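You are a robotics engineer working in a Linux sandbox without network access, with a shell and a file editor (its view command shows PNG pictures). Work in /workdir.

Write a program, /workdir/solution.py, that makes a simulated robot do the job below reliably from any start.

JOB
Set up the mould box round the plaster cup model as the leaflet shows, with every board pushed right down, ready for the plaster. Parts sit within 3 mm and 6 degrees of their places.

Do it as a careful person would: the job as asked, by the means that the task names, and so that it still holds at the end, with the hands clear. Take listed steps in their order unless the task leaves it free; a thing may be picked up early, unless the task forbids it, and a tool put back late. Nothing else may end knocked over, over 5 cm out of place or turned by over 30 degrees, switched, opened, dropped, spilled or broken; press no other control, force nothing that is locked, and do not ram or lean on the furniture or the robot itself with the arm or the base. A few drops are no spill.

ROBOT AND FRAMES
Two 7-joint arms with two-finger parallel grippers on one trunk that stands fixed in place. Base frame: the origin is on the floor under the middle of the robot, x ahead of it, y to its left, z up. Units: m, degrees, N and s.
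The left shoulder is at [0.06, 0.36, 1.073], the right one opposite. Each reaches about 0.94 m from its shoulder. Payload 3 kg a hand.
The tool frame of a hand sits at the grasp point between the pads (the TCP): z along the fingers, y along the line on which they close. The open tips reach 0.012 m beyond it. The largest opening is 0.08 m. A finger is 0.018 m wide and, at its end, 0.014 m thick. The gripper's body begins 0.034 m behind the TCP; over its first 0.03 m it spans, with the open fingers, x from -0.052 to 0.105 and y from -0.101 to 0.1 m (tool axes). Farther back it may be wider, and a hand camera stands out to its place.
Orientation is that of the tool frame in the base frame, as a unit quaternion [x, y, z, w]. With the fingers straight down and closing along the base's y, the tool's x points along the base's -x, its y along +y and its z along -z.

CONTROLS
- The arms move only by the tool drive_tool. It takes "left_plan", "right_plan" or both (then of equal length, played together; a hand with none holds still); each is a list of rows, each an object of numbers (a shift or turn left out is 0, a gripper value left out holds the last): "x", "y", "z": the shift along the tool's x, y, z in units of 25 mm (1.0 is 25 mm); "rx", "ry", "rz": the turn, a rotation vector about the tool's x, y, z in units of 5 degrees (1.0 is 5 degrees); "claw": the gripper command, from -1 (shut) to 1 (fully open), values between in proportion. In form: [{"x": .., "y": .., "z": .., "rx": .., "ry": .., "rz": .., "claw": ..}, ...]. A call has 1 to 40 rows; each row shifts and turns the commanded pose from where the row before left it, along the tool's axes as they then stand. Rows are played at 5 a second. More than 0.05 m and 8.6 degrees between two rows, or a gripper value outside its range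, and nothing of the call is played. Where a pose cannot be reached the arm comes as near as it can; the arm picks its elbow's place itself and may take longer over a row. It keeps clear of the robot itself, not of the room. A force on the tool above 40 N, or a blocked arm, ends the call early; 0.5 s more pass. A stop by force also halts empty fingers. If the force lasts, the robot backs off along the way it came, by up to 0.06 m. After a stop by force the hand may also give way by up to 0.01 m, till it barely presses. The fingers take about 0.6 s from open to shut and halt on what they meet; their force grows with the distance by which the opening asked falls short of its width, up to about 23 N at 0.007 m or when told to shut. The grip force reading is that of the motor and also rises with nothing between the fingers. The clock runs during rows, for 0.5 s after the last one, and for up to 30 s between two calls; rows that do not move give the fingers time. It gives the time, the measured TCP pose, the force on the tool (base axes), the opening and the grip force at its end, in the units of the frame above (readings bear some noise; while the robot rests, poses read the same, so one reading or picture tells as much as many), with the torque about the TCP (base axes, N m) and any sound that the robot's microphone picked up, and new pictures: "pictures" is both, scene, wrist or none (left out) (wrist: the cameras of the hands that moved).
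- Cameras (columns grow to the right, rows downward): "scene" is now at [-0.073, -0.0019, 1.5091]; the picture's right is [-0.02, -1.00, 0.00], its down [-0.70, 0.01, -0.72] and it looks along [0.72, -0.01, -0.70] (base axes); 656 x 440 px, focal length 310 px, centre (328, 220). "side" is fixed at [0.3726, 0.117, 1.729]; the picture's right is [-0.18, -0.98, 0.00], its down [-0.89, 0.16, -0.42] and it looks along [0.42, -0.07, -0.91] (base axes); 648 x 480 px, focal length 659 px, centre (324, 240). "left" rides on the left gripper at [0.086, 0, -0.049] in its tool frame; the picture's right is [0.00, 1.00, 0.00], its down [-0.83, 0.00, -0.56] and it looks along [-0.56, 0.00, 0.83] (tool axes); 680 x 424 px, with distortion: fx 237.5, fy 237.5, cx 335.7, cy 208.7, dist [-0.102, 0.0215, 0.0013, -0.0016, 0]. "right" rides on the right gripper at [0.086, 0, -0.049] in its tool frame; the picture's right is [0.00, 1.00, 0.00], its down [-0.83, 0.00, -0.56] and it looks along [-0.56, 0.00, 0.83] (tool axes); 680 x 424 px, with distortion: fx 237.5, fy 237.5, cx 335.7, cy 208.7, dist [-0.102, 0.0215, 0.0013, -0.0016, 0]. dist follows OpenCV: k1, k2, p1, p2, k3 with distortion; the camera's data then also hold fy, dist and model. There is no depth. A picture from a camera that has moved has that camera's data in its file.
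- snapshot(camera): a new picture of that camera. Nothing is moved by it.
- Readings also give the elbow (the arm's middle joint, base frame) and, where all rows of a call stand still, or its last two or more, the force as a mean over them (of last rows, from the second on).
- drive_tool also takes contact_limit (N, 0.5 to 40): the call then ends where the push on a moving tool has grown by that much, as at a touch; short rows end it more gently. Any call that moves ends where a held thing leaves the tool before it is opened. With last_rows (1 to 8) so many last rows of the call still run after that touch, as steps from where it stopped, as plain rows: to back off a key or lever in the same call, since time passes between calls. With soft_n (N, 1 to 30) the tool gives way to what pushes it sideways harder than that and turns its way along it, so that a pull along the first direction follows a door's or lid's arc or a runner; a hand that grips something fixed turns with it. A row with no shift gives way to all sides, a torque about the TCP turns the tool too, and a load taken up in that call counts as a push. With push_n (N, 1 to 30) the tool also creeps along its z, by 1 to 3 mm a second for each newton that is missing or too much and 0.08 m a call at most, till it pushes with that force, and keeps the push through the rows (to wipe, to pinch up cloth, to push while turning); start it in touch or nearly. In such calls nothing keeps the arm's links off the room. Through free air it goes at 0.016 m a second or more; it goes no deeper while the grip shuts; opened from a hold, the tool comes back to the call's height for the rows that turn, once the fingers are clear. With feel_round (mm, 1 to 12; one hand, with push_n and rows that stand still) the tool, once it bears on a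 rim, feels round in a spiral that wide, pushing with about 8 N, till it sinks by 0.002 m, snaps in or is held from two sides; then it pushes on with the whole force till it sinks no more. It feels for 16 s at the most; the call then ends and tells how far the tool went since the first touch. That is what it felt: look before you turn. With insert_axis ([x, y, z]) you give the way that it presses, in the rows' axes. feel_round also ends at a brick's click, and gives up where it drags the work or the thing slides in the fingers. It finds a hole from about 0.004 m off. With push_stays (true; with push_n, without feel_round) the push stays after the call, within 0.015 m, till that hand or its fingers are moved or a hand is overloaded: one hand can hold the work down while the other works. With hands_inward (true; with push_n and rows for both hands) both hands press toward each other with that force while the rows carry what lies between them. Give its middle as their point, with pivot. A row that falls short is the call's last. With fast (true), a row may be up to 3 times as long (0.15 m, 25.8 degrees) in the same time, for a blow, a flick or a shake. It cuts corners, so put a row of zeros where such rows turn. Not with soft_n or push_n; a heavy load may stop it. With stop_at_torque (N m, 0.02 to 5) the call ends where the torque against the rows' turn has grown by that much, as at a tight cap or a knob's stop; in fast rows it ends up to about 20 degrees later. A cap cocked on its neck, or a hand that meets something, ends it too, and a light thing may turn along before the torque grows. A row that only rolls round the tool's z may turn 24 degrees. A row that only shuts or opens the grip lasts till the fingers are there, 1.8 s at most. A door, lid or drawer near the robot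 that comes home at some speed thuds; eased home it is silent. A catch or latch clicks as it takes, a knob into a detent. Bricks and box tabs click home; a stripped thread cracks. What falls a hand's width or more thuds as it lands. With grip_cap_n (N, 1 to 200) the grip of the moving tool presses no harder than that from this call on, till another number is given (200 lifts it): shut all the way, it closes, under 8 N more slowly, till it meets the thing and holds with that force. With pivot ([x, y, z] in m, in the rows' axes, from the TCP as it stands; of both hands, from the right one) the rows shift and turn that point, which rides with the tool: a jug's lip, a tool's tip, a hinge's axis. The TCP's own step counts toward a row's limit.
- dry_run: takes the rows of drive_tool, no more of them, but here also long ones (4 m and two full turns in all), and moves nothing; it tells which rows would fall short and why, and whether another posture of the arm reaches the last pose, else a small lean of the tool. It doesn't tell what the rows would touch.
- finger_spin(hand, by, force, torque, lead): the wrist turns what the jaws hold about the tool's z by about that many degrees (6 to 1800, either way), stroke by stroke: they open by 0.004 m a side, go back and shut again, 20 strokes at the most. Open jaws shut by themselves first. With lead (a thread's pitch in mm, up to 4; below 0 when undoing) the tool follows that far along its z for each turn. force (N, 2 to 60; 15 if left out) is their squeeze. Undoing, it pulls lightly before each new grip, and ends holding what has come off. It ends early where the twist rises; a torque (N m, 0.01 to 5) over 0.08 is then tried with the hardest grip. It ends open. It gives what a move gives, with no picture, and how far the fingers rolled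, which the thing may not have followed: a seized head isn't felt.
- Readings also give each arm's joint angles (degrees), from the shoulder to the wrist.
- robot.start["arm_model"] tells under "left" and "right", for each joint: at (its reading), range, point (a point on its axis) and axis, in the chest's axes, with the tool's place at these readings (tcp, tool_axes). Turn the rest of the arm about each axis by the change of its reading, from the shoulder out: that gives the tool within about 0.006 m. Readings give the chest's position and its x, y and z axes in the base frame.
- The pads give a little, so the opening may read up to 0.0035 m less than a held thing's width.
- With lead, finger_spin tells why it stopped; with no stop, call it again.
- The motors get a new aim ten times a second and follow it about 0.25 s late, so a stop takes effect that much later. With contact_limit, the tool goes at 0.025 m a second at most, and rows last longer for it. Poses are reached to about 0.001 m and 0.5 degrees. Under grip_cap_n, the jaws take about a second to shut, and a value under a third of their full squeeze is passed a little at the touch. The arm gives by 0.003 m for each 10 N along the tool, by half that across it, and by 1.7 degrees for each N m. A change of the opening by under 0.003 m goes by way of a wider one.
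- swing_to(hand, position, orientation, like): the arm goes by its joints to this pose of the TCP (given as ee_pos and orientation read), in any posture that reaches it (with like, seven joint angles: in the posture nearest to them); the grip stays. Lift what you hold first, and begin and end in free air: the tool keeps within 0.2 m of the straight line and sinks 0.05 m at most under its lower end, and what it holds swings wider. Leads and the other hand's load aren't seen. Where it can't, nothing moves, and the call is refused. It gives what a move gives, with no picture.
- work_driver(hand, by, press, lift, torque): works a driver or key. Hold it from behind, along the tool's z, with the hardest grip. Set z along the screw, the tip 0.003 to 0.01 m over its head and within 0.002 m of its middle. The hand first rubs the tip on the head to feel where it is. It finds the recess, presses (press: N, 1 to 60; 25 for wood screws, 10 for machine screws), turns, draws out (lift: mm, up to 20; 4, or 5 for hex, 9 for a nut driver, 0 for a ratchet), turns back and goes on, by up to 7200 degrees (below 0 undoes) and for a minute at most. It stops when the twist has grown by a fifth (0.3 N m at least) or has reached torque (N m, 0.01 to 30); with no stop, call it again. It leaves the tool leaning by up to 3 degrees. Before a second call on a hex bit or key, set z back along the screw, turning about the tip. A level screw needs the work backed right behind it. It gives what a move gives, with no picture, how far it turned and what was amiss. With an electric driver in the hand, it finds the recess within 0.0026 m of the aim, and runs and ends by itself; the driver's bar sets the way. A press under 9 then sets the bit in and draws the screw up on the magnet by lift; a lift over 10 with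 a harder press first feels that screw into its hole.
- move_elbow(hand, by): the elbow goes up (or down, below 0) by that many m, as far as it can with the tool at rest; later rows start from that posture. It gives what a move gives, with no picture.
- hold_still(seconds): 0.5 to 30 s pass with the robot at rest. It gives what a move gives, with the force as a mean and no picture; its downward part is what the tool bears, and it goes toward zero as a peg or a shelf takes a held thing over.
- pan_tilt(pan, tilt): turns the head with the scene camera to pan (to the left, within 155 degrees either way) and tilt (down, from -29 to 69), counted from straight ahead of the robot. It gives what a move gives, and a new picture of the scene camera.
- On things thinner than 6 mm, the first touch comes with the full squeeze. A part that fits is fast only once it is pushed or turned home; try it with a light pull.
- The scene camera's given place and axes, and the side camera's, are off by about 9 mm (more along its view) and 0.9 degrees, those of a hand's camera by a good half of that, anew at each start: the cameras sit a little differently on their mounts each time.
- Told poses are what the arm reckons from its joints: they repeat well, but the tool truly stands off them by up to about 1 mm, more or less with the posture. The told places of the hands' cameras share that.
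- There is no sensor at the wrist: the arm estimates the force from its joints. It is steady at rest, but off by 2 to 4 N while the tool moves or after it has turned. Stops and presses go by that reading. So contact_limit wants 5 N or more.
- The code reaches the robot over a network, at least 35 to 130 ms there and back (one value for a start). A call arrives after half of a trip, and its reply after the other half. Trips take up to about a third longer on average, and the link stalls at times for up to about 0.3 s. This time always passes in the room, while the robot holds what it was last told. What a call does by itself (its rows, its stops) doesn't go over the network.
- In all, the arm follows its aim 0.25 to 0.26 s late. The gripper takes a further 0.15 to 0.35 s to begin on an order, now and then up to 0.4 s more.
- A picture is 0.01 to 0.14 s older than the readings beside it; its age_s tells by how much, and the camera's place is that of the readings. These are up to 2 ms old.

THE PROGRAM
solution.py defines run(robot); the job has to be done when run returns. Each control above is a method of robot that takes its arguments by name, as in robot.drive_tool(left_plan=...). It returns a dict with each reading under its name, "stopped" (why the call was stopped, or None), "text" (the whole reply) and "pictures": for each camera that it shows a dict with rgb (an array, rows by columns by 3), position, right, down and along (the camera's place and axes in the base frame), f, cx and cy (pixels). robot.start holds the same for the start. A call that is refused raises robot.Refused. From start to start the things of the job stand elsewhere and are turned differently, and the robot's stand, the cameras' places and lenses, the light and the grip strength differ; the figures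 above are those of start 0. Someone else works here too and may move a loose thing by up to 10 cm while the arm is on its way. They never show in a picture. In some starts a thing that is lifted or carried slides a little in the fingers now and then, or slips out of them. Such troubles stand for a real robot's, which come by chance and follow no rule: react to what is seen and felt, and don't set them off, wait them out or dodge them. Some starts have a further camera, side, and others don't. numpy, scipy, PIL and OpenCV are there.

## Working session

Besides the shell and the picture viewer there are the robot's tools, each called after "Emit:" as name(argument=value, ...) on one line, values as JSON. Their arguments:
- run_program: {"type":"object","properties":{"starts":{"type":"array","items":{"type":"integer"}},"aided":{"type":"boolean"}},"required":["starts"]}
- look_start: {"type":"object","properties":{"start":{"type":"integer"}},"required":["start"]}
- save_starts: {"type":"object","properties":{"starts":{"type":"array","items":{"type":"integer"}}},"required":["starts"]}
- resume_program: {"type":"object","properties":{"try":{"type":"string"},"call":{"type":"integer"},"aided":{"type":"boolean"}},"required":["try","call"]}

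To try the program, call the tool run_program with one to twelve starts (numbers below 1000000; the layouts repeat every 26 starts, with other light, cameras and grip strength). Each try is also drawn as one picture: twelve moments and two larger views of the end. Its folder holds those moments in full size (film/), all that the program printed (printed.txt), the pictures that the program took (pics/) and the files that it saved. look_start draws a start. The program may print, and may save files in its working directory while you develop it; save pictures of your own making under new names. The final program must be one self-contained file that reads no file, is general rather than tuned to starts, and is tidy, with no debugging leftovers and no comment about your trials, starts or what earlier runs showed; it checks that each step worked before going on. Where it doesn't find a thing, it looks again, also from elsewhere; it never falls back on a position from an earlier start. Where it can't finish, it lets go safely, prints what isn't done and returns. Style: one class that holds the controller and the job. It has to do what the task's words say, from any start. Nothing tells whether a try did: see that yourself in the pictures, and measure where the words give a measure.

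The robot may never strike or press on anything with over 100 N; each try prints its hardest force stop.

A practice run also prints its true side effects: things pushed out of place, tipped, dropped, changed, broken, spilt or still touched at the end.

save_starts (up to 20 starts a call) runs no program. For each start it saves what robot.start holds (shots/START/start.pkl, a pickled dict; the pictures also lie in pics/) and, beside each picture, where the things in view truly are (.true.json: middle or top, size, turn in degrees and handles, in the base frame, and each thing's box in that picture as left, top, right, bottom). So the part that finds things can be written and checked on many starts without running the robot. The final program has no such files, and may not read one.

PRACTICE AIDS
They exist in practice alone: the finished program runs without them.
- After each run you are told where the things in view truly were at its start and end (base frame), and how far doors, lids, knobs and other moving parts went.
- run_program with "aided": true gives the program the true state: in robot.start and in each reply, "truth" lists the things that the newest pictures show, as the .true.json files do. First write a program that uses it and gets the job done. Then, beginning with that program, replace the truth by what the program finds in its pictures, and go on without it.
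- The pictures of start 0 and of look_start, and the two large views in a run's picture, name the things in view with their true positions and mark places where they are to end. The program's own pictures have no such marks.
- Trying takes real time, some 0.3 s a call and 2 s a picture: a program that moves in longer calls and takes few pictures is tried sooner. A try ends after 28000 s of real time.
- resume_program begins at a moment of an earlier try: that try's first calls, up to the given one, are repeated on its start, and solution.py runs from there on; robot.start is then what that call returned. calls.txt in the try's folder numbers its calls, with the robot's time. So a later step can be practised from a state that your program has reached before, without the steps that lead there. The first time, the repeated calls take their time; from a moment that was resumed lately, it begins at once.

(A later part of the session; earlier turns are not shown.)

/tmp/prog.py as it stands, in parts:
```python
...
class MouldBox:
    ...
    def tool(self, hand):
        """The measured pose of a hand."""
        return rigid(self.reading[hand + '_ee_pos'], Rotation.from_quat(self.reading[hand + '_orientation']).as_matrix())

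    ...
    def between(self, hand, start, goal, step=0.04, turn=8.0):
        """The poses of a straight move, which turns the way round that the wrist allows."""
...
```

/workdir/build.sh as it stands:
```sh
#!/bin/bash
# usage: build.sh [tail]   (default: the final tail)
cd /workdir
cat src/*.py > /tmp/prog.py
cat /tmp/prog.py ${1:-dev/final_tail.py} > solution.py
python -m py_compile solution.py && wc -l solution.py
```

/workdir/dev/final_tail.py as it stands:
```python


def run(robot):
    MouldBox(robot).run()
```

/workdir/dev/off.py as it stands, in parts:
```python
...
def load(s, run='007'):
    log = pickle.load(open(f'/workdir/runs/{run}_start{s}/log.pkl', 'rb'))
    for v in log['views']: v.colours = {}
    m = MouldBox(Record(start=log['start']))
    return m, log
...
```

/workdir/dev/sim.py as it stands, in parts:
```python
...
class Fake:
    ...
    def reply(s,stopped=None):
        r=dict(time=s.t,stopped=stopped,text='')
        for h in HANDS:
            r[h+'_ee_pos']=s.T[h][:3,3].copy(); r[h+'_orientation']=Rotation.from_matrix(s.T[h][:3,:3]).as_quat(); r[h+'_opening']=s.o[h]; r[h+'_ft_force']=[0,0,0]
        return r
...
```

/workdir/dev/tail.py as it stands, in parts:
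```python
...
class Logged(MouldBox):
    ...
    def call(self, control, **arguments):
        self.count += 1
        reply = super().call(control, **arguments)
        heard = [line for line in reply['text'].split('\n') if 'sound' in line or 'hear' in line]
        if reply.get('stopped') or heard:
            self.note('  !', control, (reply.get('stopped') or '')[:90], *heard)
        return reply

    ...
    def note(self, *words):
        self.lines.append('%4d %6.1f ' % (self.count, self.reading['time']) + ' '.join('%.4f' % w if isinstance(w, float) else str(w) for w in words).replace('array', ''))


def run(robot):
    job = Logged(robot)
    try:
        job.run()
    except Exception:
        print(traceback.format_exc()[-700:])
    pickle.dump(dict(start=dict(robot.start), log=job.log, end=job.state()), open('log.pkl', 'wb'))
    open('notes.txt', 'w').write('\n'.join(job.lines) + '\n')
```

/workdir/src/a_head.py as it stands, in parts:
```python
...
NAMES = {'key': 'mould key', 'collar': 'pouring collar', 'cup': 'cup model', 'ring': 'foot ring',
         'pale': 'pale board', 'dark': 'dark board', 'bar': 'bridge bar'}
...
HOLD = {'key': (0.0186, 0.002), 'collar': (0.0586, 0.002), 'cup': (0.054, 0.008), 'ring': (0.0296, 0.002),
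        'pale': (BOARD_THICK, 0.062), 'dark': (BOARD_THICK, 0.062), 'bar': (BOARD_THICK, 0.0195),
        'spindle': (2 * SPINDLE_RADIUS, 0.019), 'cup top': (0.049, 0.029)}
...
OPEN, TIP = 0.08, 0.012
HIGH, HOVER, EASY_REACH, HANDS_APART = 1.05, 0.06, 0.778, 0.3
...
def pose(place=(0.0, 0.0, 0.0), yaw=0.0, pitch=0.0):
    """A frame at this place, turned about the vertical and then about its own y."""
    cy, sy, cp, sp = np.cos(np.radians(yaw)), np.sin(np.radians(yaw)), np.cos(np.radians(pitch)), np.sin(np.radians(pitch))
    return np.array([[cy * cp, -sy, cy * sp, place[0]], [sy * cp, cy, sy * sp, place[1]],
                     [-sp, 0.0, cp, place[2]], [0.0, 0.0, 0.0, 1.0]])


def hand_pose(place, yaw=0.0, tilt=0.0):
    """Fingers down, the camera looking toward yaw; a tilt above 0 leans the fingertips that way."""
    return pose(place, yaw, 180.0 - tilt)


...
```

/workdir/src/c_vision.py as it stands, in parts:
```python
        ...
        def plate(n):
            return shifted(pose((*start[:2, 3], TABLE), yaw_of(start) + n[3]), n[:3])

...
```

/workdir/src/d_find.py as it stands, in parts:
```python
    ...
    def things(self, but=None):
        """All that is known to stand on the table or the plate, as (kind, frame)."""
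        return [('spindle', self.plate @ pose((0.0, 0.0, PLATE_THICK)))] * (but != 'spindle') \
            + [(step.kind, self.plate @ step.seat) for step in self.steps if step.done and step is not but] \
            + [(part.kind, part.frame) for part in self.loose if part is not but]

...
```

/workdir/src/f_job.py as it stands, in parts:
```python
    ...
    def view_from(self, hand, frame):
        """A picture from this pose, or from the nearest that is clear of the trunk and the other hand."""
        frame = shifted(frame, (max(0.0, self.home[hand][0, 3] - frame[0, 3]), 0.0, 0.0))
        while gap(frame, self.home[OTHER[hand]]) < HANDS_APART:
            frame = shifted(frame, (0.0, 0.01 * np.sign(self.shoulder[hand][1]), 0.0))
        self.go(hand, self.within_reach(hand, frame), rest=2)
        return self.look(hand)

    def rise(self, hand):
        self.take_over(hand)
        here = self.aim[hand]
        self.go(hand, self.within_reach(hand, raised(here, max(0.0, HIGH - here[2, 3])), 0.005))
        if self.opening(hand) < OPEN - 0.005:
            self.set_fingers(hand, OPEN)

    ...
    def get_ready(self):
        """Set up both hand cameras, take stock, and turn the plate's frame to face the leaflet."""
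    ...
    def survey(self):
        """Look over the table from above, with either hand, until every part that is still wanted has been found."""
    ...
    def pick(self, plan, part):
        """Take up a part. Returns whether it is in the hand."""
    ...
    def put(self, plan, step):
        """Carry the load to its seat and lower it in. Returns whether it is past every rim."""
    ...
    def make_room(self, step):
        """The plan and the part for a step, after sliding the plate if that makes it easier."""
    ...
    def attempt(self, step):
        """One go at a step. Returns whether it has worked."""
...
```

```bash
cd /workdir/dev; python - <<'E'
s=open('tail.py').read()
s=s.replace("self.note('  !', control, (reply.get('stopped') or '')[:90], *heard)","self.note('  !', control, (reply.get('stopped') or '')[:80], *heard, self.tool(self.active or 'left')[:3, 3])")
open('tail.py','w').write(s)
head=s[:s.index('def run(robot):')]
open('drop_tail.py','w').write(head+'''
class Dropper(Logged):
    armed = False

    def move(self, hand, *goals, **options):
        if self.armed and self.load is not None and len(goals) > 3:
            self.armed = False
            path = []
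            for goal in goals:
                path += self.between(hand, path[-1] if path else self.aim[hand], goal, 0.036, 8.0)
            k = int(self.rng.integers(1, max(2, len(path) - 2)))
            rows = self.rows(self.aim[hand], path)[:k + 3]
            rows[k]['claw'] = float(2 * (HOLD[self.load.kind][0] + 0.004) / OPEN - 1)
            self.call('drive_tool', **{hand + '_plan': rows})
            self.aim[hand] = self.tool(hand)
            self.note('DROPPED', self.load.kind, k, len(path), self.aim[hand][:3, 3])
            self.dropped = True
            return 'dropped'
        return super().move(hand, *goals, **options)

    def holds(self, hand, kind):
        return super().holds(hand, kind)

    def state(self):
        return {k: v for k, v in super().state().items() if k != 'rng'}

    def run(self):
        self.rng = np.random.default_rng(int(abs(self.robot.start['left_ee_pos'][0]) * 1e4 + self.robot.start['pictures']['left']['rgb'].sum()))
        self.get_ready()
        self.steps = self.steps[4:]
        first, drops = int(self.rng.choice([3, 3, 4, 5, 5, 6, 7])), 0
        for n, step in enumerate(self.steps):
            for _ in range(3):
                if not any(p.kind == step.kind for p in self.loose):
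                    break
                if n < first:
                    if self.attempt(step):
                        break
                    self.survey()
                    continue
                plan, part = self.make_room(step)
                if plan is None or not self.pick(plan, part):
                    self.load = None
                    self.survey()
                    continue
                self.armed, self.dropped = True, False
                step.source = self.load.source
                self.put(plan, step)
                self.load = None
                hand = self.active
                self.rise(hand)
                side = np.sign(self.shoulder[hand][1])
                self.note('DROP VIEWS', step.kind, len(self.log))
                for x, y in ((-0.10, 0.17), (-0.27, 0.08), (-0.27, -0.10), (-0.10, -0.19), (-0.02, 0.0)):
                    spot = self.middle + (x, y * side, 0.0)
                    self.view_from(hand, hand_pose((*spot[:2], HIGH - 0.01), 0, -8))
                known = [f[:2, 3] for k, f in self.things() if k == step.kind]
                seen = [t for e in self.log[-5:] for t in e['truth'] if t['name'].startswith(NAMES[step.kind].split()[0])]
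                seen = [t for t in seen if all(np.linalg.norm(t['centre'][:2] - p) > 0.008 or t['tilt'] > 3 for p in known)]
                self.note('LANDED', [(t['centre'], t['yaw'], t['tilt'], t.get('foot_top_z')) for t in seen[:1]], 'source', step.source[:3, 3], 'plate', self.plate[:3, 3])
                if seen and seen[0]['centre'][2] > 0.7:
                    for x, y, yaw in ((-0.04, 0.07, -30), (-0.04, -0.07, 30), (0.03, 0.0, 0)):
                        self.view_from(hand, hand_pose((seen[0]['centre'][0] + x, seen[0]['centre'][1] + y, 0.93), yaw, -8))
                    self.loose.append(Record(kind='key', frame=pose(seen[0]['centre']), stray=True))
                drops += 1
                break
            if drops == 3:
                break


def run(robot):
    job = Dropper(robot)
    try:
        job.run()
    except Exception:
        print(traceback.format_exc()[-700:])
    pickle.dump(dict(start=dict(robot.start), log=job.log, end=job.state()), open('log.pkl', 'wb'))
    open('notes.txt', 'w').write('\\n'.join(job.lines) + '\\n')
''')
E
cd ..; ./build.sh dev/drop_tail.py; python -c "import solution"; df -h /workdir | tail -1; du -sh runs
```

```text
1630 solution.py
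/dev/vda        252G  6.2G   75G   8% /
4.7G	runs
```

Emit:
run_program(starts=[128,129,130,131,132,133,134,135,136,137,138,139], aided=true)

```text
start 128: the program ran to its end; ended at 669 s after 405 calls; force stops 0; side effects: none; picture: runs/011_start128/film.png
truly, at the start (base frame, m): casting plate middle [0.791, 0.059, 0.769], turned -98.0 degrees; mould key middle [0.679, 0.215, 0.748], turned -80.0 degrees; mould key middle [0.801, 0.246, 0.748], turned -111.0 degrees; mould key middle [0.756, 0.244, 0.748], turned -55.0 degrees; mould key middle [0.872, 0.288, 0.748], turned -126.0 degrees; pouring collar middle [0.725, 0.305, 0.746], turned -87.0 degrees; plaster cup model middle [0.601, 0.124, 0.766], turned -82.0 degrees; foot ring middle [0.611, 0.024, 0.745], turned -110.0 degrees; pale cottle board middle [0.798, -0.119, 0.788], turned 5.0 degrees; dark cottle board middle [0.801, -0.155, 0.788], turned 5.0 degrees; pale cottle board middle [0.804, -0.192, 0.788], turned 5.0 degrees; dark cottle board middle [0.807, -0.229, 0.788], turned 5.0 degrees; bridge bar middle [0.795, -0.082, 0.763], turned 5.0 degrees; board rack middle [0.801, -0.155, 0.751], turned -85.0 degrees; colour pot middle [0.715, 0.392, 0.75], turned -84.0 degrees
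truly, at the end (base frame, m): casting plate middle [0.677, 0.041, 0.769], turned -105.0 degrees; mould key middle [0.679, 0.215, 0.748], turned -80.0 degrees; mould key middle [0.801, 0.246, 0.748], turned -111.0 degrees; mould key middle [0.756, 0.244, 0.748], turned -55.0 degrees; mould key middle [0.872, 0.288, 0.748], turned -126.0 degrees; pouring collar middle [0.677, 0.041, 0.77], turned -131.0 degrees; plaster cup model middle [0.676, 0.042, 0.802], turned -75.0 degrees; foot ring middle [0.676, 0.042, 0.826], turned -102.0 degrees; pale cottle board middle [0.715, 0.032, 0.798], turned 75.0 degrees; dark cottle board middle [0.748, -0.064, 0.814], turned 114.0 degrees; pale cottle board middle [0.619, 0.058, 0.801], turned 75.0 degrees; dark cottle board middle [0.706, -0.063, 0.795], turned 24.0 degrees; bridge bar middle [0.795, -0.084, 0.763], turned 7.0 degrees; board rack middle [0.803, -0.157, 0.751], turned -84.0 degrees; mould box leaflet middle [1.056, -0.02, 0.873], turned -100.0 degrees; colour pot middle [0.715, 0.392, 0.75], turned -84.0 degrees
truly, parts that move: brown mailer right front ear turns from 90 (shut) to 0 (open) degrees: -0 at the start, -0 to -0 on the way, -0 at the end; brown mailer right inner wall turns from 90 (shut) to 0 (open) degrees: 0 at the start, 0 to 0 on the way, 0 at the end

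start 129: the program ran to its end; ended at 801 s after 470 calls; force stops 0; side effects: none; picture: runs/011_start129/film.png
truly, at the start (base frame, m): casting plate middle [0.813, 0.083, 0.769], turned -80.0 degrees; mould key middle [0.673, 0.225, 0.748], turned -78.0 degrees; mould key middle [0.786, 0.252, 0.748], turned -124.0 degrees; mould key middle [0.864, 0.232, 0.748], turned -99.0 degrees; mould key middle [0.844, 0.281, 0.748], turned -98.0 degrees; pouring collar middle [0.671, 0.287, 0.746], turned -76.0 degrees; plaster cup model middle [0.623, 0.116, 0.766], turned -103.0 degrees; foot ring middle [0.621, 0.03, 0.745], turned -100.0 degrees; pale cottle board middle [0.749, -0.118, 0.788], turned -29.0 degrees; dark cottle board middle [0.731, -0.15, 0.788], turned -29.0 degrees; pale cottle board middle [0.713, -0.183, 0.788], turned -29.0 degrees; dark cottle board middle [0.696, -0.215, 0.788], turned -29.0 degrees; bridge bar middle [0.767, -0.085, 0.763], turned -29.0 degrees; colour pot middle [0.715, 0.392, 0.75], turned -84.0 degrees; board rack middle [0.731, -0.15, 0.751], turned -119.0 degrees; colour pot middle [0.805, 0.39, 0.75], turned -84.0 degrees
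truly, at the end (base frame, m): casting plate middle [0.659, 0.056, 0.769], turned -81.0 degrees; mould key middle [0.673, 0.225, 0.748], turned -78.0 degrees; mould key middle [0.786, 0.252, 0.748], turned -124.0 degrees; mould key middle [0.864, 0.232, 0.748], turned -99.0 degrees; mould key middle [0.844, 0.281, 0.748], turned -98.0 degrees; pouring collar middle [0.659, 0.056, 0.77], turned -98.0 degrees; plaster cup model middle [0.659, 0.056, 0.802], turned -93.0 degrees; foot ring middle [0.659, 0.056, 0.826], turned -152.0 degrees; pale cottle board middle [0.727, 0.067, 0.801], turned -81.0 degrees; dark cottle board middle [0.729, -0.155, 0.789], turned -28.0 degrees; pale cottle board middle [0.605, 0.048, 0.802], turned 99.0 degrees; dark cottle board middle [0.687, -0.033, 0.798], turned -71.0 degrees; bridge bar middle [0.767, -0.085, 0.763], turned -28.0 degrees; mould box leaflet middle [1.057, 0.098, 0.873], turned -92.0 degrees; board rack middle [0.731, -0.151, 0.751], turned -118.0 degrees; colour pot middle [0.715, 0.392, 0.75], turned -84.0 degrees
truly, parts that move: brown mailer right front ear turns from 90 (shut) to 0 (open) degrees: -0 at the start, -0 to -0 on the way, -0 at the end; brown mailer right inner wall turns from 90 (shut) to 0 (open) degrees: 0 at the start, 0 to 0 on the way, 0 at the end

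start 130: the program ran to its end; ended at 274 s after 192 calls; force stops 0; side effects: none; picture: runs/011_start130/film.png
truly, at the start (base frame, m): casting plate middle [0.782, 0.047, 0.769], turned -91.0 degrees; mould key middle [0.647, 0.167, 0.748], turned -118.0 degrees; mould key middle [0.78, 0.175, 0.748], turned -90.0 degrees; mould key middle [0.853, 0.247, 0.748], turned -115.0 degrees; mould key middle [0.818, 0.172, 0.748], turned -67.0 degrees; pouring collar middle [0.761, 0.304, 0.746], turned -82.0 degrees; plaster cup model middle [0.622, 0.101, 0.766], turned -95.0 degrees; foot ring middle [0.63, 0.022, 0.745], turned -92.0 degrees; pale cottle board middle [0.758, -0.116, 0.788], turned -2.0 degrees; dark cottle board middle [0.757, -0.153, 0.788], turned -2.0 degrees; pale cottle board middle [0.755, -0.19, 0.788], turned -2.0 degrees; dark cottle board middle [0.754, -0.227, 0.788], turned -2.0 degrees; bridge bar middle [0.759, -0.079, 0.763], turned -2.0 degrees; board rack middle [0.757, -0.153, 0.751], turned -92.0 degrees; colour pot middle [0.715, 0.392, 0.75], turned -84.0 degrees; colour pot middle [0.805, 0.39, 0.75], turned -84.0 degrees
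truly, at the end (base frame, m): casting plate middle [0.667, 0.047, 0.769], turned -90.0 degrees; mould key middle [0.647, 0.167, 0.748], turned -118.0 degrees; mould key middle [0.78, 0.175, 0.748], turned -90.0 degrees; mould key middle [0.853, 0.247, 0.748], turned -115.0 degrees; mould key middle [0.818, 0.172, 0.748], turned -67.0 degrees; pouring collar middle [0.667, 0.047, 0.77], turned -112.0 degrees; plaster cup model middle [0.667, 0.047, 0.802], turned -78.0 degrees; foot ring middle [0.667, 0.047, 0.826], turned -76.0 degrees; pale cottle board middle [0.756, -0.105, 0.804], turned 4.0 degrees; dark cottle board middle [0.757, -0.153, 0.788], turned -2.0 degrees; pale cottle board middle [0.754, -0.19, 0.788], turned -2.0 degrees; dark cottle board middle [0.756, -0.222, 0.789], turned -2.0 degrees; bridge bar middle [0.759, -0.079, 0.763], turned -2.0 degrees; board rack middle [0.757, -0.153, 0.751], turned -92.0 degrees; brown mailer right front ear middle [0.616, 0.547, 0.741], turned to -0.0 degrees (shut 90.0, open 0.0); colour pot middle [0.715, 0.392, 0.75], turned -84.0 degrees
truly, parts that move: brown mailer right front ear turns from 90 (shut) to 0 (open) degrees: -0 at the start, -0 to -0 on the way, -0 at the end; brown mailer right inner wall turns from 90 (shut) to 0 (open) degrees: 0 at the start, 0 to 0 on the way, 0 at the end

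start 131: the program ran to its end; ended at 589 s after 374 calls; force stops 0; side effects: none; picture: runs/011_start131/film.png
truly, at the start (base frame, m): casting plate middle [0.79, 0.072, 0.769], turned -101.0 degrees; mould key middle [0.719, 0.254, 0.748], turned -71.0 degrees; mould key middle [0.86, 0.272, 0.748], turned -127.0 degrees; mould key middle [0.727, 0.212, 0.748], turned -98.0 degrees; mould key middle [0.885, 0.213, 0.748], turned -73.0 degrees; pouring collar middle [0.599, 0.184, 0.746], turned -87.0 degrees; plaster cup model middle [0.629, 0.106, 0.766], turned -80.0 degrees; foot ring middle [0.618, -0.041, 0.745], turned -75.0 degrees; pale cottle board middle [0.729, -0.121, 0.788], turned -8.0 degrees; dark cottle board middle [0.723, -0.157, 0.788], turned -8.0 degrees; pale cottle board middle [0.718, -0.194, 0.788], turned -8.0 degrees; dark cottle board middle [0.713, -0.23, 0.788], turned -8.0 degrees; bridge bar middle [0.734, -0.084, 0.763], turned -8.0 degrees; board rack middle [0.723, -0.157, 0.751], turned -98.0 degrees; colour pot middle [0.715, 0.392, 0.75], turned -84.0 degrees; colour pot middle [0.805, 0.39, 0.75], turned -84.0 degrees
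truly, at the end (base frame, m): casting plate middle [0.674, 0.049, 0.769], turned -101.0 degrees; mould key middle [0.719, 0.254, 0.748], turned -71.0 degrees; mould key middle [0.86, 0.272, 0.748], turned -127.0 degrees; mould key middle [0.727, 0.212, 0.748], turned -98.0 degrees; mould key middle [0.885, 0.213, 0.748], turned -73.0 degrees; pouring collar middle [0.674, 0.049, 0.77], turned -142.0 degrees; plaster cup model middle [0.674, 0.049, 0.802], turned -72.0 degrees; foot ring middle [0.674, 0.049, 0.826], turned -54.0 degrees; pale cottle board middle [0.733, 0.038, 0.801], turned 79.0 degrees; dark cottle board middle [0.682, -0.047, 0.783], turned -10.0 degrees; pale cottle board middle [0.616, 0.06, 0.801], turned 79.0 degrees; dark cottle board middle [0.685, 0.107, 0.801], turned -11.0 degrees; bridge bar middle [0.736, -0.083, 0.763], turned -8.0 degrees; board rack middle [0.723, -0.157, 0.751], turned -98.0 degrees; mould box leaflet middle [1.121, -0.016, 0.873], turned -89.0 degrees; brown mailer right front ear middle [0.616, 0.547, 0.741], turned to -0.0 degrees (shut 90.0, open 0.0)
truly, parts that move: brown mailer right front ear turns from 90 (shut) to 0 (open) degrees: -0 at the start, -0 to -0 on the way, -0 at the end; brown mailer right inner wall turns from 90 (shut) to 0 (open) degrees: 0 at the start, 0 to 0 on the way, 0 at the end

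start 132: the program ran to its end; ended at 366 s after 246 calls; force stops 0; side effects: none; picture: runs/011_start132/film.png
truly, at the start (base frame, m): casting plate middle [0.796, 0.081, 0.769], turned -105.0 degrees; mould key middle [0.781, 0.281, 0.748], turned -117.0 degrees; mould key middle [0.722, 0.252, 0.748], turned -91.0 degrees; mould key middle [0.836, 0.238, 0.748], turned -86.0 degrees; mould key middle [0.781, 0.234, 0.748], turned -103.0 degrees; pouring collar middle [0.627, 0.173, 0.746], turned -82.0 degrees; plaster cup model middle [0.61, 0.086, 0.766], turned -90.0 degrees; foot ring middle [0.622, -0.024, 0.745], turned -112.0 degrees; pale cottle board middle [0.816, -0.12, 0.788], turned 3.0 degrees; dark cottle board middle [0.818, -0.157, 0.788], turned 3.0 degrees; pale cottle board middle [0.82, -0.194, 0.788], turned 3.0 degrees; dark cottle board middle [0.822, -0.231, 0.788], turned 3.0 degrees; bridge bar middle [0.814, -0.083, 0.763], turned 3.0 degrees; board rack middle [0.818, -0.157, 0.751], turned -87.0 degrees; colour pot middle [0.715, 0.392, 0.75], turned -84.0 degrees; colour pot middle [0.805, 0.39, 0.75], turned -84.0 degrees
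truly, at the end (base frame, m): casting plate middle [0.667, 0.056, 0.769], turned -106.0 degrees; mould key middle [0.781, 0.281, 0.748], turned -117.0 degrees; mould key middle [0.722, 0.252, 0.748], turned -91.0 degrees; mould key middle [0.836, 0.238, 0.748], turned -86.0 degrees; mould key middle [0.781, 0.234, 0.748], turned -103.0 degrees; pouring collar middle [0.667, 0.056, 0.77], turned -112.0 degrees; plaster cup model middle [0.667, 0.056, 0.802], turned -73.0 degrees; foot ring middle [0.667, 0.056, 0.826], turned -85.0 degrees; pale cottle board middle [0.712, 0.043, 0.801], turned 74.0 degrees; dark cottle board middle [0.818, -0.164, 0.766], turned 15.0 degrees; pale cottle board middle [0.59, -0.051, 0.761], turned 76.0 degrees; dark cottle board middle [0.72, -0.065, 0.771], turned 58.0 degrees; bridge bar middle [0.832, -0.083, 0.763], turned 3.0 degrees; board rack middle [0.818, -0.157, 0.751], turned -87.0 degrees; mould box leaflet middle [1.062, 0.01, 0.873], turned -87.0 degrees; brown mailer right front ear middle [0.616, 0.547, 0.741], turned to -0.0 degrees (shut 90.0, open 0.0)
truly, parts that move: brown mailer right front ear turns from 90 (shut) to 0 (open) degrees: -0 at the start, -0 to -0 on the way, -0 at the end; brown mailer right inner wall turns from 90 (shut) to 0 (open) degrees: 0 at the start, 0 to 0 on the way, 0 at the end

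start 133: the program ran to its end; ended at 415 s after 281 calls; force stops 0; side effects: none; picture: runs/011_start133/film.png
truly, at the start (base frame, m): casting plate middle [0.798, 0.071, 0.769], turned -106.0 degrees; mould key middle [0.728, 0.246, 0.748], turned -92.0 degrees; mould key middle [0.773, 0.235, 0.748], turned -67.0 degrees; mould key middle [0.848, 0.222, 0.748], turned -73.0 degrees; mould key middle [0.856, 0.263, 0.748], turned -119.0 degrees; pouring collar middle [0.727, 0.315, 0.746], turned -113.0 degrees; plaster cup model middle [0.616, 0.092, 0.766], turned -86.0 degrees; foot ring middle [0.627, 0.011, 0.745], turned -64.0 degrees; pale cottle board middle [0.747, -0.116, 0.788], turned 7.0 degrees; dark cottle board middle [0.752, -0.153, 0.788], turned 7.0 degrees; pale cottle board middle [0.756, -0.19, 0.788], turned 7.0 degrees; dark cottle board middle [0.761, -0.226, 0.788], turned 7.0 degrees; bridge bar middle [0.743, -0.08, 0.763], turned 7.0 degrees; colour pot middle [0.715, 0.392, 0.75], turned -84.0 degrees; board rack middle [0.752, -0.153, 0.751], turned -83.0 degrees; brown mailer right inner wall middle [0.697, 0.484, 0.741], turned to 0.0 degrees (shut 90.0, open 0.0)
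truly, at the end (base frame, m): casting plate middle [0.668, 0.06, 0.769], turned -112.0 degrees; mould key middle [0.728, 0.246, 0.748], turned -92.0 degrees; mould key middle [0.773, 0.235, 0.748], turned -67.0 degrees; mould key middle [0.848, 0.222, 0.748], turned -73.0 degrees; mould key middle [0.856, 0.263, 0.748], turned -119.0 degrees; pouring collar middle [0.669, 0.06, 0.77], turned -161.0 degrees; plaster cup model middle [0.668, 0.06, 0.802], turned -71.0 degrees; foot ring middle [0.668, 0.06, 0.826], turned -48.0 degrees; pale cottle board middle [0.725, 0.039, 0.802], turned 68.0 degrees; dark cottle board middle [0.666, 0.0, 0.818], turned 117.0 degrees; pale cottle board middle [0.613, 0.082, 0.801], turned 69.0 degrees; dark cottle board middle [0.734, -0.076, 0.785], turned 8.0 degrees; bridge bar middle [0.742, -0.08, 0.763], turned 7.0 degrees; board rack middle [0.752, -0.153, 0.751], turned -83.0 degrees; mould box leaflet middle [1.071, -0.012, 0.873], turned -91.0 degrees; colour pot middle [0.715, 0.392, 0.75], turned -84.0 degrees
truly, parts that move: brown mailer right inner wall turns from 90 (shut) to 0 (open) degrees: 0 at the start, 0 to 0 on the way, 0 at the end; brown mailer right front ear turns from 90 (shut) to 0 (open) degrees: -0 at the start, -0 to -0 on the way, -0 at the end

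start 134: the program ran to its end; ended at 418 s after 282 calls; force stops 1, the hardest at 40 N; side effects: none; picture: runs/011_start134/film.png
truly, at the start (base frame, m): casting plate middle [0.807, 0.092, 0.769], turned -84.0 degrees; mould key middle [0.793, 0.28, 0.748], turned -61.0 degrees; mould key middle [0.676, 0.181, 0.748], turned -121.0 degrees; mould key middle [0.746, 0.265, 0.748], turned -72.0 degrees; mould key middle [0.845, 0.226, 0.748], turned -84.0 degrees; pouring collar middle [0.668, 0.276, 0.746], turned -116.0 degrees; plaster cup model middle [0.615, 0.103, 0.766], turned -72.0 degrees; foot ring middle [0.643, -0.054, 0.745], turned -81.0 degrees; pale cottle board middle [0.832, -0.097, 0.788], turned -9.0 degrees; dark cottle board middle [0.826, -0.133, 0.788], turned -9.0 degrees; pale cottle board middle [0.82, -0.17, 0.788], turned -9.0 degrees; dark cottle board middle [0.814, -0.206, 0.788], turned -9.0 degrees; bridge bar middle [0.838, -0.06, 0.763], turned -9.0 degrees; colour pot middle [0.715, 0.392, 0.75], turned -84.0 degrees; brown mailer right inner wall middle [0.697, 0.484, 0.741], turned to 0.0 degrees (shut 90.0, open 0.0); brown mailer right front ear middle [0.616, 0.547, 0.741], turned to -0.0 degrees (shut 90.0, open 0.0)
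truly, at the end (base frame, m): casting plate middle [0.656, 0.064, 0.769], turned -86.0 degrees; mould key middle [0.793, 0.28, 0.748], turned -61.0 degrees; mould key middle [0.676, 0.181, 0.748], turned -121.0 degrees; mould key middle [0.746, 0.265, 0.748], turned -72.0 degrees; mould key middle [0.845, 0.226, 0.748], turned -84.0 degrees; pouring collar middle [0.656, 0.064, 0.77], turned -125.0 degrees; plaster cup model middle [0.655, 0.064, 0.802], turned -64.0 degrees; foot ring middle [0.655, 0.063, 0.826], turned -2.0 degrees; pale cottle board middle [0.596, 0.06, 0.801], turned 94.0 degrees; dark cottle board middle [0.665, 0.042, 0.848], turned 3.0 degrees; pale cottle board middle [0.715, 0.068, 0.801], turned 94.0 degrees; dark cottle board middle [0.651, 0.123, 0.801], turned 4.0 degrees; bridge bar middle [0.764, 0.053, 0.816], turned 3.0 degrees; board rack middle [0.826, -0.133, 0.751], turned -99.0 degrees; mould box leaflet middle [1.063, 0.054, 0.873], turned -91.0 degrees; brown mailer right front ear middle [0.616, 0.547, 0.741], turned to -0.0 degrees (shut 90.0, open 0.0)
truly, parts that move: brown mailer right inner wall turns from 90 (shut) to 0 (open) degrees: 0 at the start, 0 to 0 on the way, 0 at the end; brown mailer right front ear turns from 90 (shut) to 0 (open) degrees: -0 at the start, -0 to -0 on the way, -0 at the end

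start 135: the program ran to its end; ended at 672 s after 436 calls; force stops 0; side effects: none; picture: runs/011_start135/film.png
truly, at the start (base frame, m): casting plate middle [0.812, 0.081, 0.769], turned -88.0 degrees; mould key middle [0.642, 0.174, 0.748], turned -104.0 degrees; mould key middle [0.777, 0.206, 0.748], turned -63.0 degrees; mould key middle [0.855, 0.253, 0.748], turned -100.0 degrees; mould key middle [0.904, 0.216, 0.748], turned -107.0 degrees; pouring collar middle [0.65, 0.261, 0.746], turned -87.0 degrees; plaster cup model middle [0.646, 0.095, 0.766], turned -96.0 degrees; foot ring middle [0.634, 0.021, 0.745], turned -96.0 degrees; pale cottle board middle [0.77, -0.114, 0.788], turned 2.0 degrees; dark cottle board middle [0.771, -0.151, 0.788], turned 2.0 degrees; pale cottle board middle [0.772, -0.188, 0.788], turned 2.0 degrees; dark cottle board middle [0.774, -0.225, 0.788], turned 2.0 degrees; bridge bar middle [0.768, -0.077, 0.763], turned 2.0 degrees; board rack middle [0.771, -0.151, 0.751], turned -88.0 degrees; colour pot middle [0.715, 0.392, 0.75], turned -84.0 degrees; brown mailer right inner wall middle [0.697, 0.484, 0.741], turned to 0.0 degrees (shut 90.0, open 0.0)
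truly, at the end (base frame, m): casting plate middle [0.668, 0.047, 0.769], turned -91.0 degrees; mould key middle [0.642, 0.174, 0.748], turned -104.0 degrees; mould key middle [0.777, 0.206, 0.748], turned -63.0 degrees; mould key middle [0.855, 0.253, 0.748], turned -100.0 degrees; mould key middle [0.904, 0.216, 0.748], turned -107.0 degrees; pouring collar middle [0.668, 0.047, 0.77], turned -96.0 degrees; plaster cup model middle [0.668, 0.048, 0.802], turned -113.0 degrees; foot ring middle [0.668, 0.048, 0.826], turned -100.0 degrees; pale cottle board middle [0.741, 0.046, 0.8], turned 89.0 degrees; dark cottle board middle [0.655, -0.067, 0.778], turned 13.0 degrees; pale cottle board middle [0.597, 0.048, 0.801], turned 89.0 degrees; dark cottle board middle [0.651, -0.028, 0.791], turned 83.0 degrees; bridge bar middle [0.786, -0.101, 0.766], turned 21.0 degrees; board rack middle [0.771, -0.156, 0.751], turned -87.0 degrees; mould box leaflet middle [1.057, 0.145, 0.873], turned -86.0 degrees; brown mailer right front ear middle [0.615, 0.547, 0.741], turned to -0.0 degrees (shut 90.0, open 0.0)
truly, parts that move: brown mailer right inner wall turns from 90 (shut) to 0 (open) degrees: 0 at the start, 0 to 0 on the way, 0 at the end; brown mailer right front ear turns from 90 (shut) to 0 (open) degrees: -0 at the start, -0 to -0 on the way, -0 at the end

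start 136: the program ran to its end; ended at 661 s after 402 calls; force stops 0; side effects: none; picture: runs/011_start136/film.png
truly, at the start (base frame, m): casting plate middle [0.8, 0.049, 0.769], turned -91.0 degrees; mould key middle [0.762, 0.285, 0.748], turned -50.0 degrees; mould key middle [0.727, 0.196, 0.748], turned -73.0 degrees; mould key middle [0.837, 0.236, 0.748], turned -85.0 degrees; mould key middle [0.801, 0.171, 0.748], turned -93.0 degrees; pouring collar middle [0.622, 0.229, 0.746], turned -64.0 degrees; plaster cup model middle [0.651, 0.116, 0.766], turned -82.0 degrees; foot ring middle [0.613, 0.033, 0.745], turned -86.0 degrees; pale cottle board middle [0.83, -0.121, 0.788], turned -9.0 degrees; dark cottle board middle [0.824, -0.158, 0.788], turned -9.0 degrees; pale cottle board middle [0.819, -0.195, 0.788], turned -9.0 degrees; dark cottle board middle [0.813, -0.231, 0.788], turned -9.0 degrees; bridge bar middle [0.835, -0.085, 0.763], turned -9.0 degrees; board rack middle [0.824, -0.158, 0.751], turned -99.0 degrees; colour pot middle [0.715, 0.392, 0.75], turned -84.0 degrees; brown mailer right inner wall middle [0.697, 0.484, 0.741], turned to 0.0 degrees (shut 90.0, open 0.0)
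truly, at the end (base frame, m): casting plate middle [0.669, 0.045, 0.769], turned -91.0 degrees; mould key middle [0.762, 0.285, 0.748], turned -50.0 degrees; mould key middle [0.727, 0.196, 0.748], turned -73.0 degrees; mould key middle [0.837, 0.236, 0.748], turned -85.0 degrees; mould key middle [0.801, 0.171, 0.748], turned -93.0 degrees; pouring collar middle [0.668, 0.045, 0.77], turned -82.0 degrees; plaster cup model middle [0.668, 0.045, 0.802], turned -117.0 degrees; foot ring middle [0.668, 0.045, 0.826], turned -77.0 degrees; pale cottle board middle [0.609, 0.046, 0.801], turned 89.0 degrees; dark cottle board middle [0.825, -0.153, 0.789], turned -9.0 degrees; pale cottle board middle [0.728, 0.044, 0.801], turned 89.0 degrees; dark cottle board middle [0.793, -0.163, 0.803], turned -8.0 degrees; bridge bar middle [0.835, -0.085, 0.763], turned -9.0 degrees; board rack middle [0.824, -0.158, 0.751], turned -99.0 degrees; mould box leaflet middle [1.077, 0.031, 0.873], turned -78.0 degrees; colour pot middle [0.715, 0.392, 0.75], turned -84.0 degrees
truly, parts that move: brown mailer right inner wall turns from 90 (shut) to 0 (open) degrees: 0 at the start, 0 to 0 on the way, 0 at the end; brown mailer right front ear turns from 90 (shut) to 0 (open) degrees: -0 at the start, -0 to -0 on the way, -0 at the end

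start 137: the program ran to its end; ended at 94 s after 57 calls; force stops 0; side effects: none; picture: runs/011_start137/film.png
truly, at the start (base frame, m): casting plate middle [0.783, 0.061, 0.769], turned -95.0 degrees; mould key middle [0.741, 0.27, 0.748], turned -123.0 degrees; mould key middle [0.779, 0.251, 0.748], turned -95.0 degrees; mould key middle [0.785, 0.203, 0.748], turned -67.0 degrees; mould key middle [0.867, 0.199, 0.748], turned -63.0 degrees; pouring collar middle [0.645, 0.234, 0.746], turned -95.0 degrees; plaster cup model middle [0.618, 0.102, 0.766], turned -107.0 degrees; foot ring middle [0.625, 0.011, 0.745], turned -109.0 degrees; pale cottle board middle [0.796, -0.122, 0.788], turned 7.0 degrees; dark cottle board middle [0.8, -0.159, 0.788], turned 7.0 degrees; pale cottle board middle [0.805, -0.196, 0.788], turned 7.0 degrees; dark cottle board middle [0.809, -0.233, 0.788], turned 7.0 degrees; bridge bar middle [0.791, -0.086, 0.763], turned 7.0 degrees; board rack middle [0.8, -0.159, 0.751], turned -83.0 degrees; colour pot middle [0.715, 0.392, 0.75], turned -84.0 degrees; brown mailer right inner wall middle [0.697, 0.484, 0.741], turned to 0.0 degrees (shut 90.0, open 0.0)
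truly, at the end (base frame, m): casting plate middle [0.783, 0.061, 0.769], turned -95.0 degrees; mould key middle [0.741, 0.27, 0.748], turned -123.0 degrees; mould key middle [0.779, 0.251, 0.748], turned -95.0 degrees; mould key middle [0.785, 0.203, 0.748], turned -67.0 degrees; mould key middle [0.867, 0.199, 0.748], turned -63.0 degrees; pouring collar middle [0.645, 0.234, 0.746], turned -95.0 degrees; plaster cup model middle [0.618, 0.102, 0.766], turned -107.0 degrees; foot ring middle [0.625, 0.011, 0.745], turned -109.0 degrees; pale cottle board middle [0.796, -0.122, 0.788], turned 7.0 degrees; dark cottle board middle [0.8, -0.159, 0.788], turned 7.0 degrees; pale cottle board middle [0.805, -0.196, 0.788], turned 7.0 degrees; dark cottle board middle [0.809, -0.233, 0.788], turned 7.0 degrees; bridge bar middle [0.791, -0.086, 0.763], turned 7.0 degrees; board rack middle [0.8, -0.159, 0.751], turned -83.0 degrees; mould box leaflet middle [1.081, 0.13, 0.873], turned -76.0 degrees; colour pot middle [0.715, 0.392, 0.75], turned -84.0 degrees
truly, parts that move: brown mailer right inner wall turns from 90 (shut) to 0 (open) degrees: 0 at the start, 0 to 0 on the way, 0 at the end; brown mailer right front ear turns from 90 (shut) to 0 (open) degrees: -0 at the start, -0 to -0 on the way, -0 at the end
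Traceback (most recent call last):
  File "solution.py", line 1626, in run
    job.run()
    ~~~~~~~^^
  File "solution.py", line 1581, in run
    self.get_ready()
    ~~~~~~~~~~~~~~^^
  File "solution.py", line 1198, in get_ready
    raise Stuck(f'the {hand} hand cannot see the plate clearly')
<run_path>.Stuck: the left hand cannot see the plate clearly

start 138: the program ran to its end; ended at 424 s after 283 calls; force stops 0; side effects: none; picture: runs/011_start138/film.png
truly, at the start (base frame, m): casting plate middle [0.833, 0.063, 0.769], turned -84.0 degrees; mould key middle [0.634, 0.208, 0.748], turned -77.0 degrees; mould key middle [0.704, 0.168, 0.748], turned -119.0 degrees; mould key middle [0.738, 0.227, 0.748], turned -117.0 degrees; mould key middle [0.851, 0.288, 0.748], turned -90.0 degrees; pouring collar middle [0.748, 0.306, 0.746], turned -122.0 degrees; plaster cup model middle [0.618, 0.089, 0.766], turned -111.0 degrees; foot ring middle [0.601, 0.014, 0.745], turned -56.0 degrees; pale cottle board middle [0.785, -0.114, 0.788], turned 3.0 degrees; dark cottle board middle [0.787, -0.151, 0.788], turned 3.0 degrees; pale cottle board middle [0.789, -0.188, 0.788], turned 3.0 degrees; dark cottle board middle [0.791, -0.225, 0.788], turned 3.0 degrees; bridge bar middle [0.783, -0.077, 0.763], turned 3.0 degrees; colour pot middle [0.715, 0.392, 0.75], turned -84.0 degrees; brown mailer right inner wall middle [0.697, 0.484, 0.741], turned to 0.0 degrees (shut 90.0, open 0.0); board rack middle [0.787, -0.151, 0.751], turned -87.0 degrees
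truly, at the end (base frame, m): casting plate middle [0.676, 0.029, 0.769], turned -80.0 degrees; mould key middle [0.634, 0.208, 0.748], turned -77.0 degrees; mould key middle [0.704, 0.168, 0.748], turned -119.0 degrees; mould key middle [0.738, 0.227, 0.748], turned -117.0 degrees; mould key middle [0.851, 0.288, 0.748], turned -90.0 degrees; pouring collar middle [0.676, 0.029, 0.77], turned -141.0 degrees; plaster cup model middle [0.675, 0.029, 0.802], turned -100.0 degrees; foot ring middle [0.675, 0.029, 0.826], turned -46.0 degrees; pale cottle board middle [0.734, 0.04, 0.801], turned 101.0 degrees; dark cottle board middle [0.787, -0.151, 0.788], turned 3.0 degrees; pale cottle board middle [0.617, 0.019, 0.801], turned 100.0 degrees; dark cottle board middle [0.77, -0.184, 0.789], turned 3.0 degrees; bridge bar middle [0.783, -0.077, 0.763], turned 3.0 degrees; board rack middle [0.787, -0.151, 0.751], turned -87.0 degrees; brown mailer right front ear middle [0.615, 0.547, 0.741], turned to -0.0 degrees (shut 90.0, open 0.0); mould box leaflet middle [1.073, 0.039, 0.873], turned -90.0 degrees
truly, parts that move: brown mailer right inner wall turns from 90 (shut) to 0 (open) degrees: 0 at the start, 0 to 0 on the way, 0 at the end; brown mailer right front ear turns from 90 (shut) to 0 (open) degrees: -0 at the start, -0 to -0 on the way, -0 at the end

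start 139: the program ran to its end; ended at 426 s after 295 calls; force stops 0; side effects: none; picture: runs/011_start139/film.png
truly, at the start (base frame, m): casting plate middle [0.786, 0.093, 0.769], turned -83.0 degrees; mould key middle [0.815, 0.277, 0.748], turned -72.0 degrees; mould key middle [0.717, 0.246, 0.748], turned -113.0 degrees; mould key middle [0.797, 0.224, 0.748], turned -53.0 degrees; mould key middle [0.876, 0.279, 0.748], turned -65.0 degrees; pouring collar middle [0.648, 0.277, 0.746], turned -80.0 degrees; plaster cup model middle [0.611, 0.104, 0.766], turned -75.0 degrees; foot ring middle [0.624, -0.018, 0.745], turned -63.0 degrees; pale cottle board middle [0.747, -0.105, 0.788], turned -4.0 degrees; dark cottle board middle [0.744, -0.142, 0.788], turned -4.0 degrees; pale cottle board middle [0.742, -0.179, 0.788], turned -4.0 degrees; dark cottle board middle [0.74, -0.216, 0.788], turned -4.0 degrees; bridge bar middle [0.749, -0.069, 0.763], turned -4.0 degrees; colour pot middle [0.715, 0.392, 0.75], turned -84.0 degrees; brown mailer right inner wall middle [0.697, 0.484, 0.741], turned to 0.0 degrees (shut 90.0, open 0.0); board rack middle [0.744, -0.142, 0.751], turned -94.0 degrees
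truly, at the end (base frame, m): casting plate middle [0.655, 0.056, 0.769], turned -76.0 degrees; mould key middle [0.815, 0.277, 0.748], turned -72.0 degrees; mould key middle [0.717, 0.246, 0.748], turned -113.0 degrees; mould key middle [0.797, 0.224, 0.748], turned -53.0 degrees; mould key middle [0.876, 0.279, 0.748], turned -65.0 degrees; pouring collar middle [0.655, 0.056, 0.77], turned -83.0 degrees; plaster cup model middle [0.655, 0.056, 0.802], turned -68.0 degrees; foot ring middle [0.655, 0.056, 0.826], turned -54.0 degrees; pale cottle board middle [0.714, 0.071, 0.802], turned 104.0 degrees; dark cottle board middle [0.731, -0.074, 0.784], turned -3.0 degrees; pale cottle board middle [0.586, 0.038, 0.801], turned 104.0 degrees; dark cottle board middle [0.674, 0.009, 0.81], turned -37.0 degrees; bridge bar middle [0.749, -0.069, 0.763], turned -4.0 degrees; board rack middle [0.744, -0.143, 0.751], turned -93.0 degrees; mould box leaflet middle [1.069, 0.111, 0.873], turned -103.0 degrees; colour pot middle [0.715, 0.392, 0.75], turned -84.0 degrees
truly, parts that move: brown mailer right inner wall turns from 90 (shut) to 0 (open) degrees: 0 at the start, 0 to 0 on the way, 0 at the end; brown mailer right front ear turns from 90 (shut) to 0 (open) degrees: -0 at the start, -0 to -0 on the way, -0 at the end
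```

```bash
cd /workdir; for s in $(seq 128 139); do echo "== $s"; grep 'DROPPED\|LANDED\|left the tool\|DROP VIEWS' runs/011_start$s/notes.txt | sed 's/source.*//; s/: the held thing.*the \[/ LEFT [/' | cut -c13-130 | tr '\n' ' ' | sed 's/DROPPED/\n  D/g; s/DROP VIEWS//g; s/LANDED//g'; echo; done; cat runs/011_start137/notes.txt | grep -v view
```

```text
== 128

  D dark 8 17 [ 0.726  -0.0189  0.9384]  dark 63  [([0.708, -0.065, 0.797], 15.0, 28, [0.739, 0.854])]  
  D dark 17 27 [ 0.6988 -0.0506  0.9382]  dark 74  [([0.748, -0.063, 0.814], 115.0, 84, [0.757, 0.872])]  
== 129

  D dark 9 16 [0.6504 0.0494 0.9375]  dark 74  [([0.729, -0.155, 0.789], -28.0, 8, [0.746, 0.831])]  
== 130

  D pale 3 17 [ 0.7503 -0.0752  0.8925]  pale 38  [([0.756, -0.105, 0.804], 4.0, 0, [0.762, 0.847])]  
  D pale 2 18 [ 0.7424 -0.1708  0.9227]  pale 49  [([0.756, -0.105, 0.804], 4.0, 0, [0.762, 0.847])]  
  D dark 2 16 [ 0.7354 -0.1932  0.9383]  dark 60  [([0.756, -0.222, 0.789], -2.0, 8, [0.746, 0.831])]  
== 131

  D dark 6 11 [ 0.6528 -0.0087  0.9384]  dark 91  [([0.681, -0.047, 0.783], -11.0, 5, [0.74, 0.825])]  
  D bar 3 17 [ 0.7688 -0.056   0.8947]  bar 109  [([0.736, -0.083, 0.763], -8.0, 0, [0.746, 0.78])]  
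== 132

  D pale 10 17 [0.6308 0.0451 0.9367]  pale 49  [([0.627, -0.051, 0.763], 57.0, 86, [0.74, 0.787])]  
  D dark 8 17 [ 0.7263 -0.011   0.9385]  dark 60  [([0.72, -0.065, 0.771], 58.0, 51, [0.739, 0.803])]  
  D dark 9 27 [ 0.753  -0.0987  0.939 ]  dark 71  [([0.818, -0.164, 0.766], 15.0, 90, [0.762, 0.771])]  
== 133

  D dark 4 17 [ 0.7329 -0.1324  0.9374]  dark 56  [([0.734, -0.073, 0.783], 9.0, 112, [0.762, 0.804])]  
  D dark 16 25 [ 0.6733 -0.0313  0.939 ]  dark 67  [([0.666, 0.0, 0.818], 117.0, 11, [0.764, 0.872])]  
== 134

  D dark 10 13 [0.6411 0.002  0.9369]  dark 67  [([0.665, 0.043, 0.848], 3.0, 90, [0.844, 0.853])]  
  D bar 10 19 [ 0.6933 -0.0204  0.9098]  bar 78  [([0.764, 0.053, 0.816], 3.0, 90, [0.74, 0.892])]  
== 135
  ! drive_tool stopped in row 7 (left hand): the held thing left the tool; the commanded pose i [0.6914 0.2061 0.8323] 
  D dark 10 16 [0.6722 0.0745 0.9382]  dark 87  [([0.651, -0.028, 0.791], 82.0, 90, [0.74, 0.842])]  
  D dark 6 11 [ 0.659  -0.0114  0.9383]  dark 98  [([0.69, -0.055, 0.808], 2.0, 29, [0.759, 0.857])]    ! drive_tool stopped in row 7 (right hand): the held thing left the tool; the commanded pose  [ 0.7733 -0.0682  0.89 
  D bar 12 18 [ 0.7733 -0.0682  0.8967]  bar 109  [([0.786, -0.101, 0.766], 21.0, 90, [0.762, 0.771])]  
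== 136

  D dark 4 17 [ 0.766  -0.1383  0.9378]  dark 54  [([0.825, -0.153, 0.789], -9.0, 8, [0.746, 0.831])]  
== 137

== 138

  D dark 4 16 [ 0.7456 -0.1316  0.9378]  dark 54  [([0.77, -0.184, 0.789], 3.0, 8, [0.746, 0.831])]  
== 139

  D dark 9 16 [0.6494 0.0452 0.9369]  dark 56  [([0.672, 0.009, 0.811], -39.0, 25, [0.759, 0.863])]  
  D dark 5 11 [ 0.6477 -0.0378  0.9379]  dark 67  [([0.731, -0.074, 0.784], -3.0, 57, [0.757, 0.811])]  
  12   18.3 calibrated right True [0.7828 0.0607 0.7399] -5.3316
  24   41.6 calibrated left False [0.7478 0.0627 0.7399] -5.3316
  35   58.9 calibrated left False [0.7418 0.0627 0.7399] -5.3316
  46   76.4 calibrated left False [0.7378 0.0617 0.7399] -5.3316
  57   94.0 calibrated left False [0.7318 0.0587 0.7399] -5.3316
```

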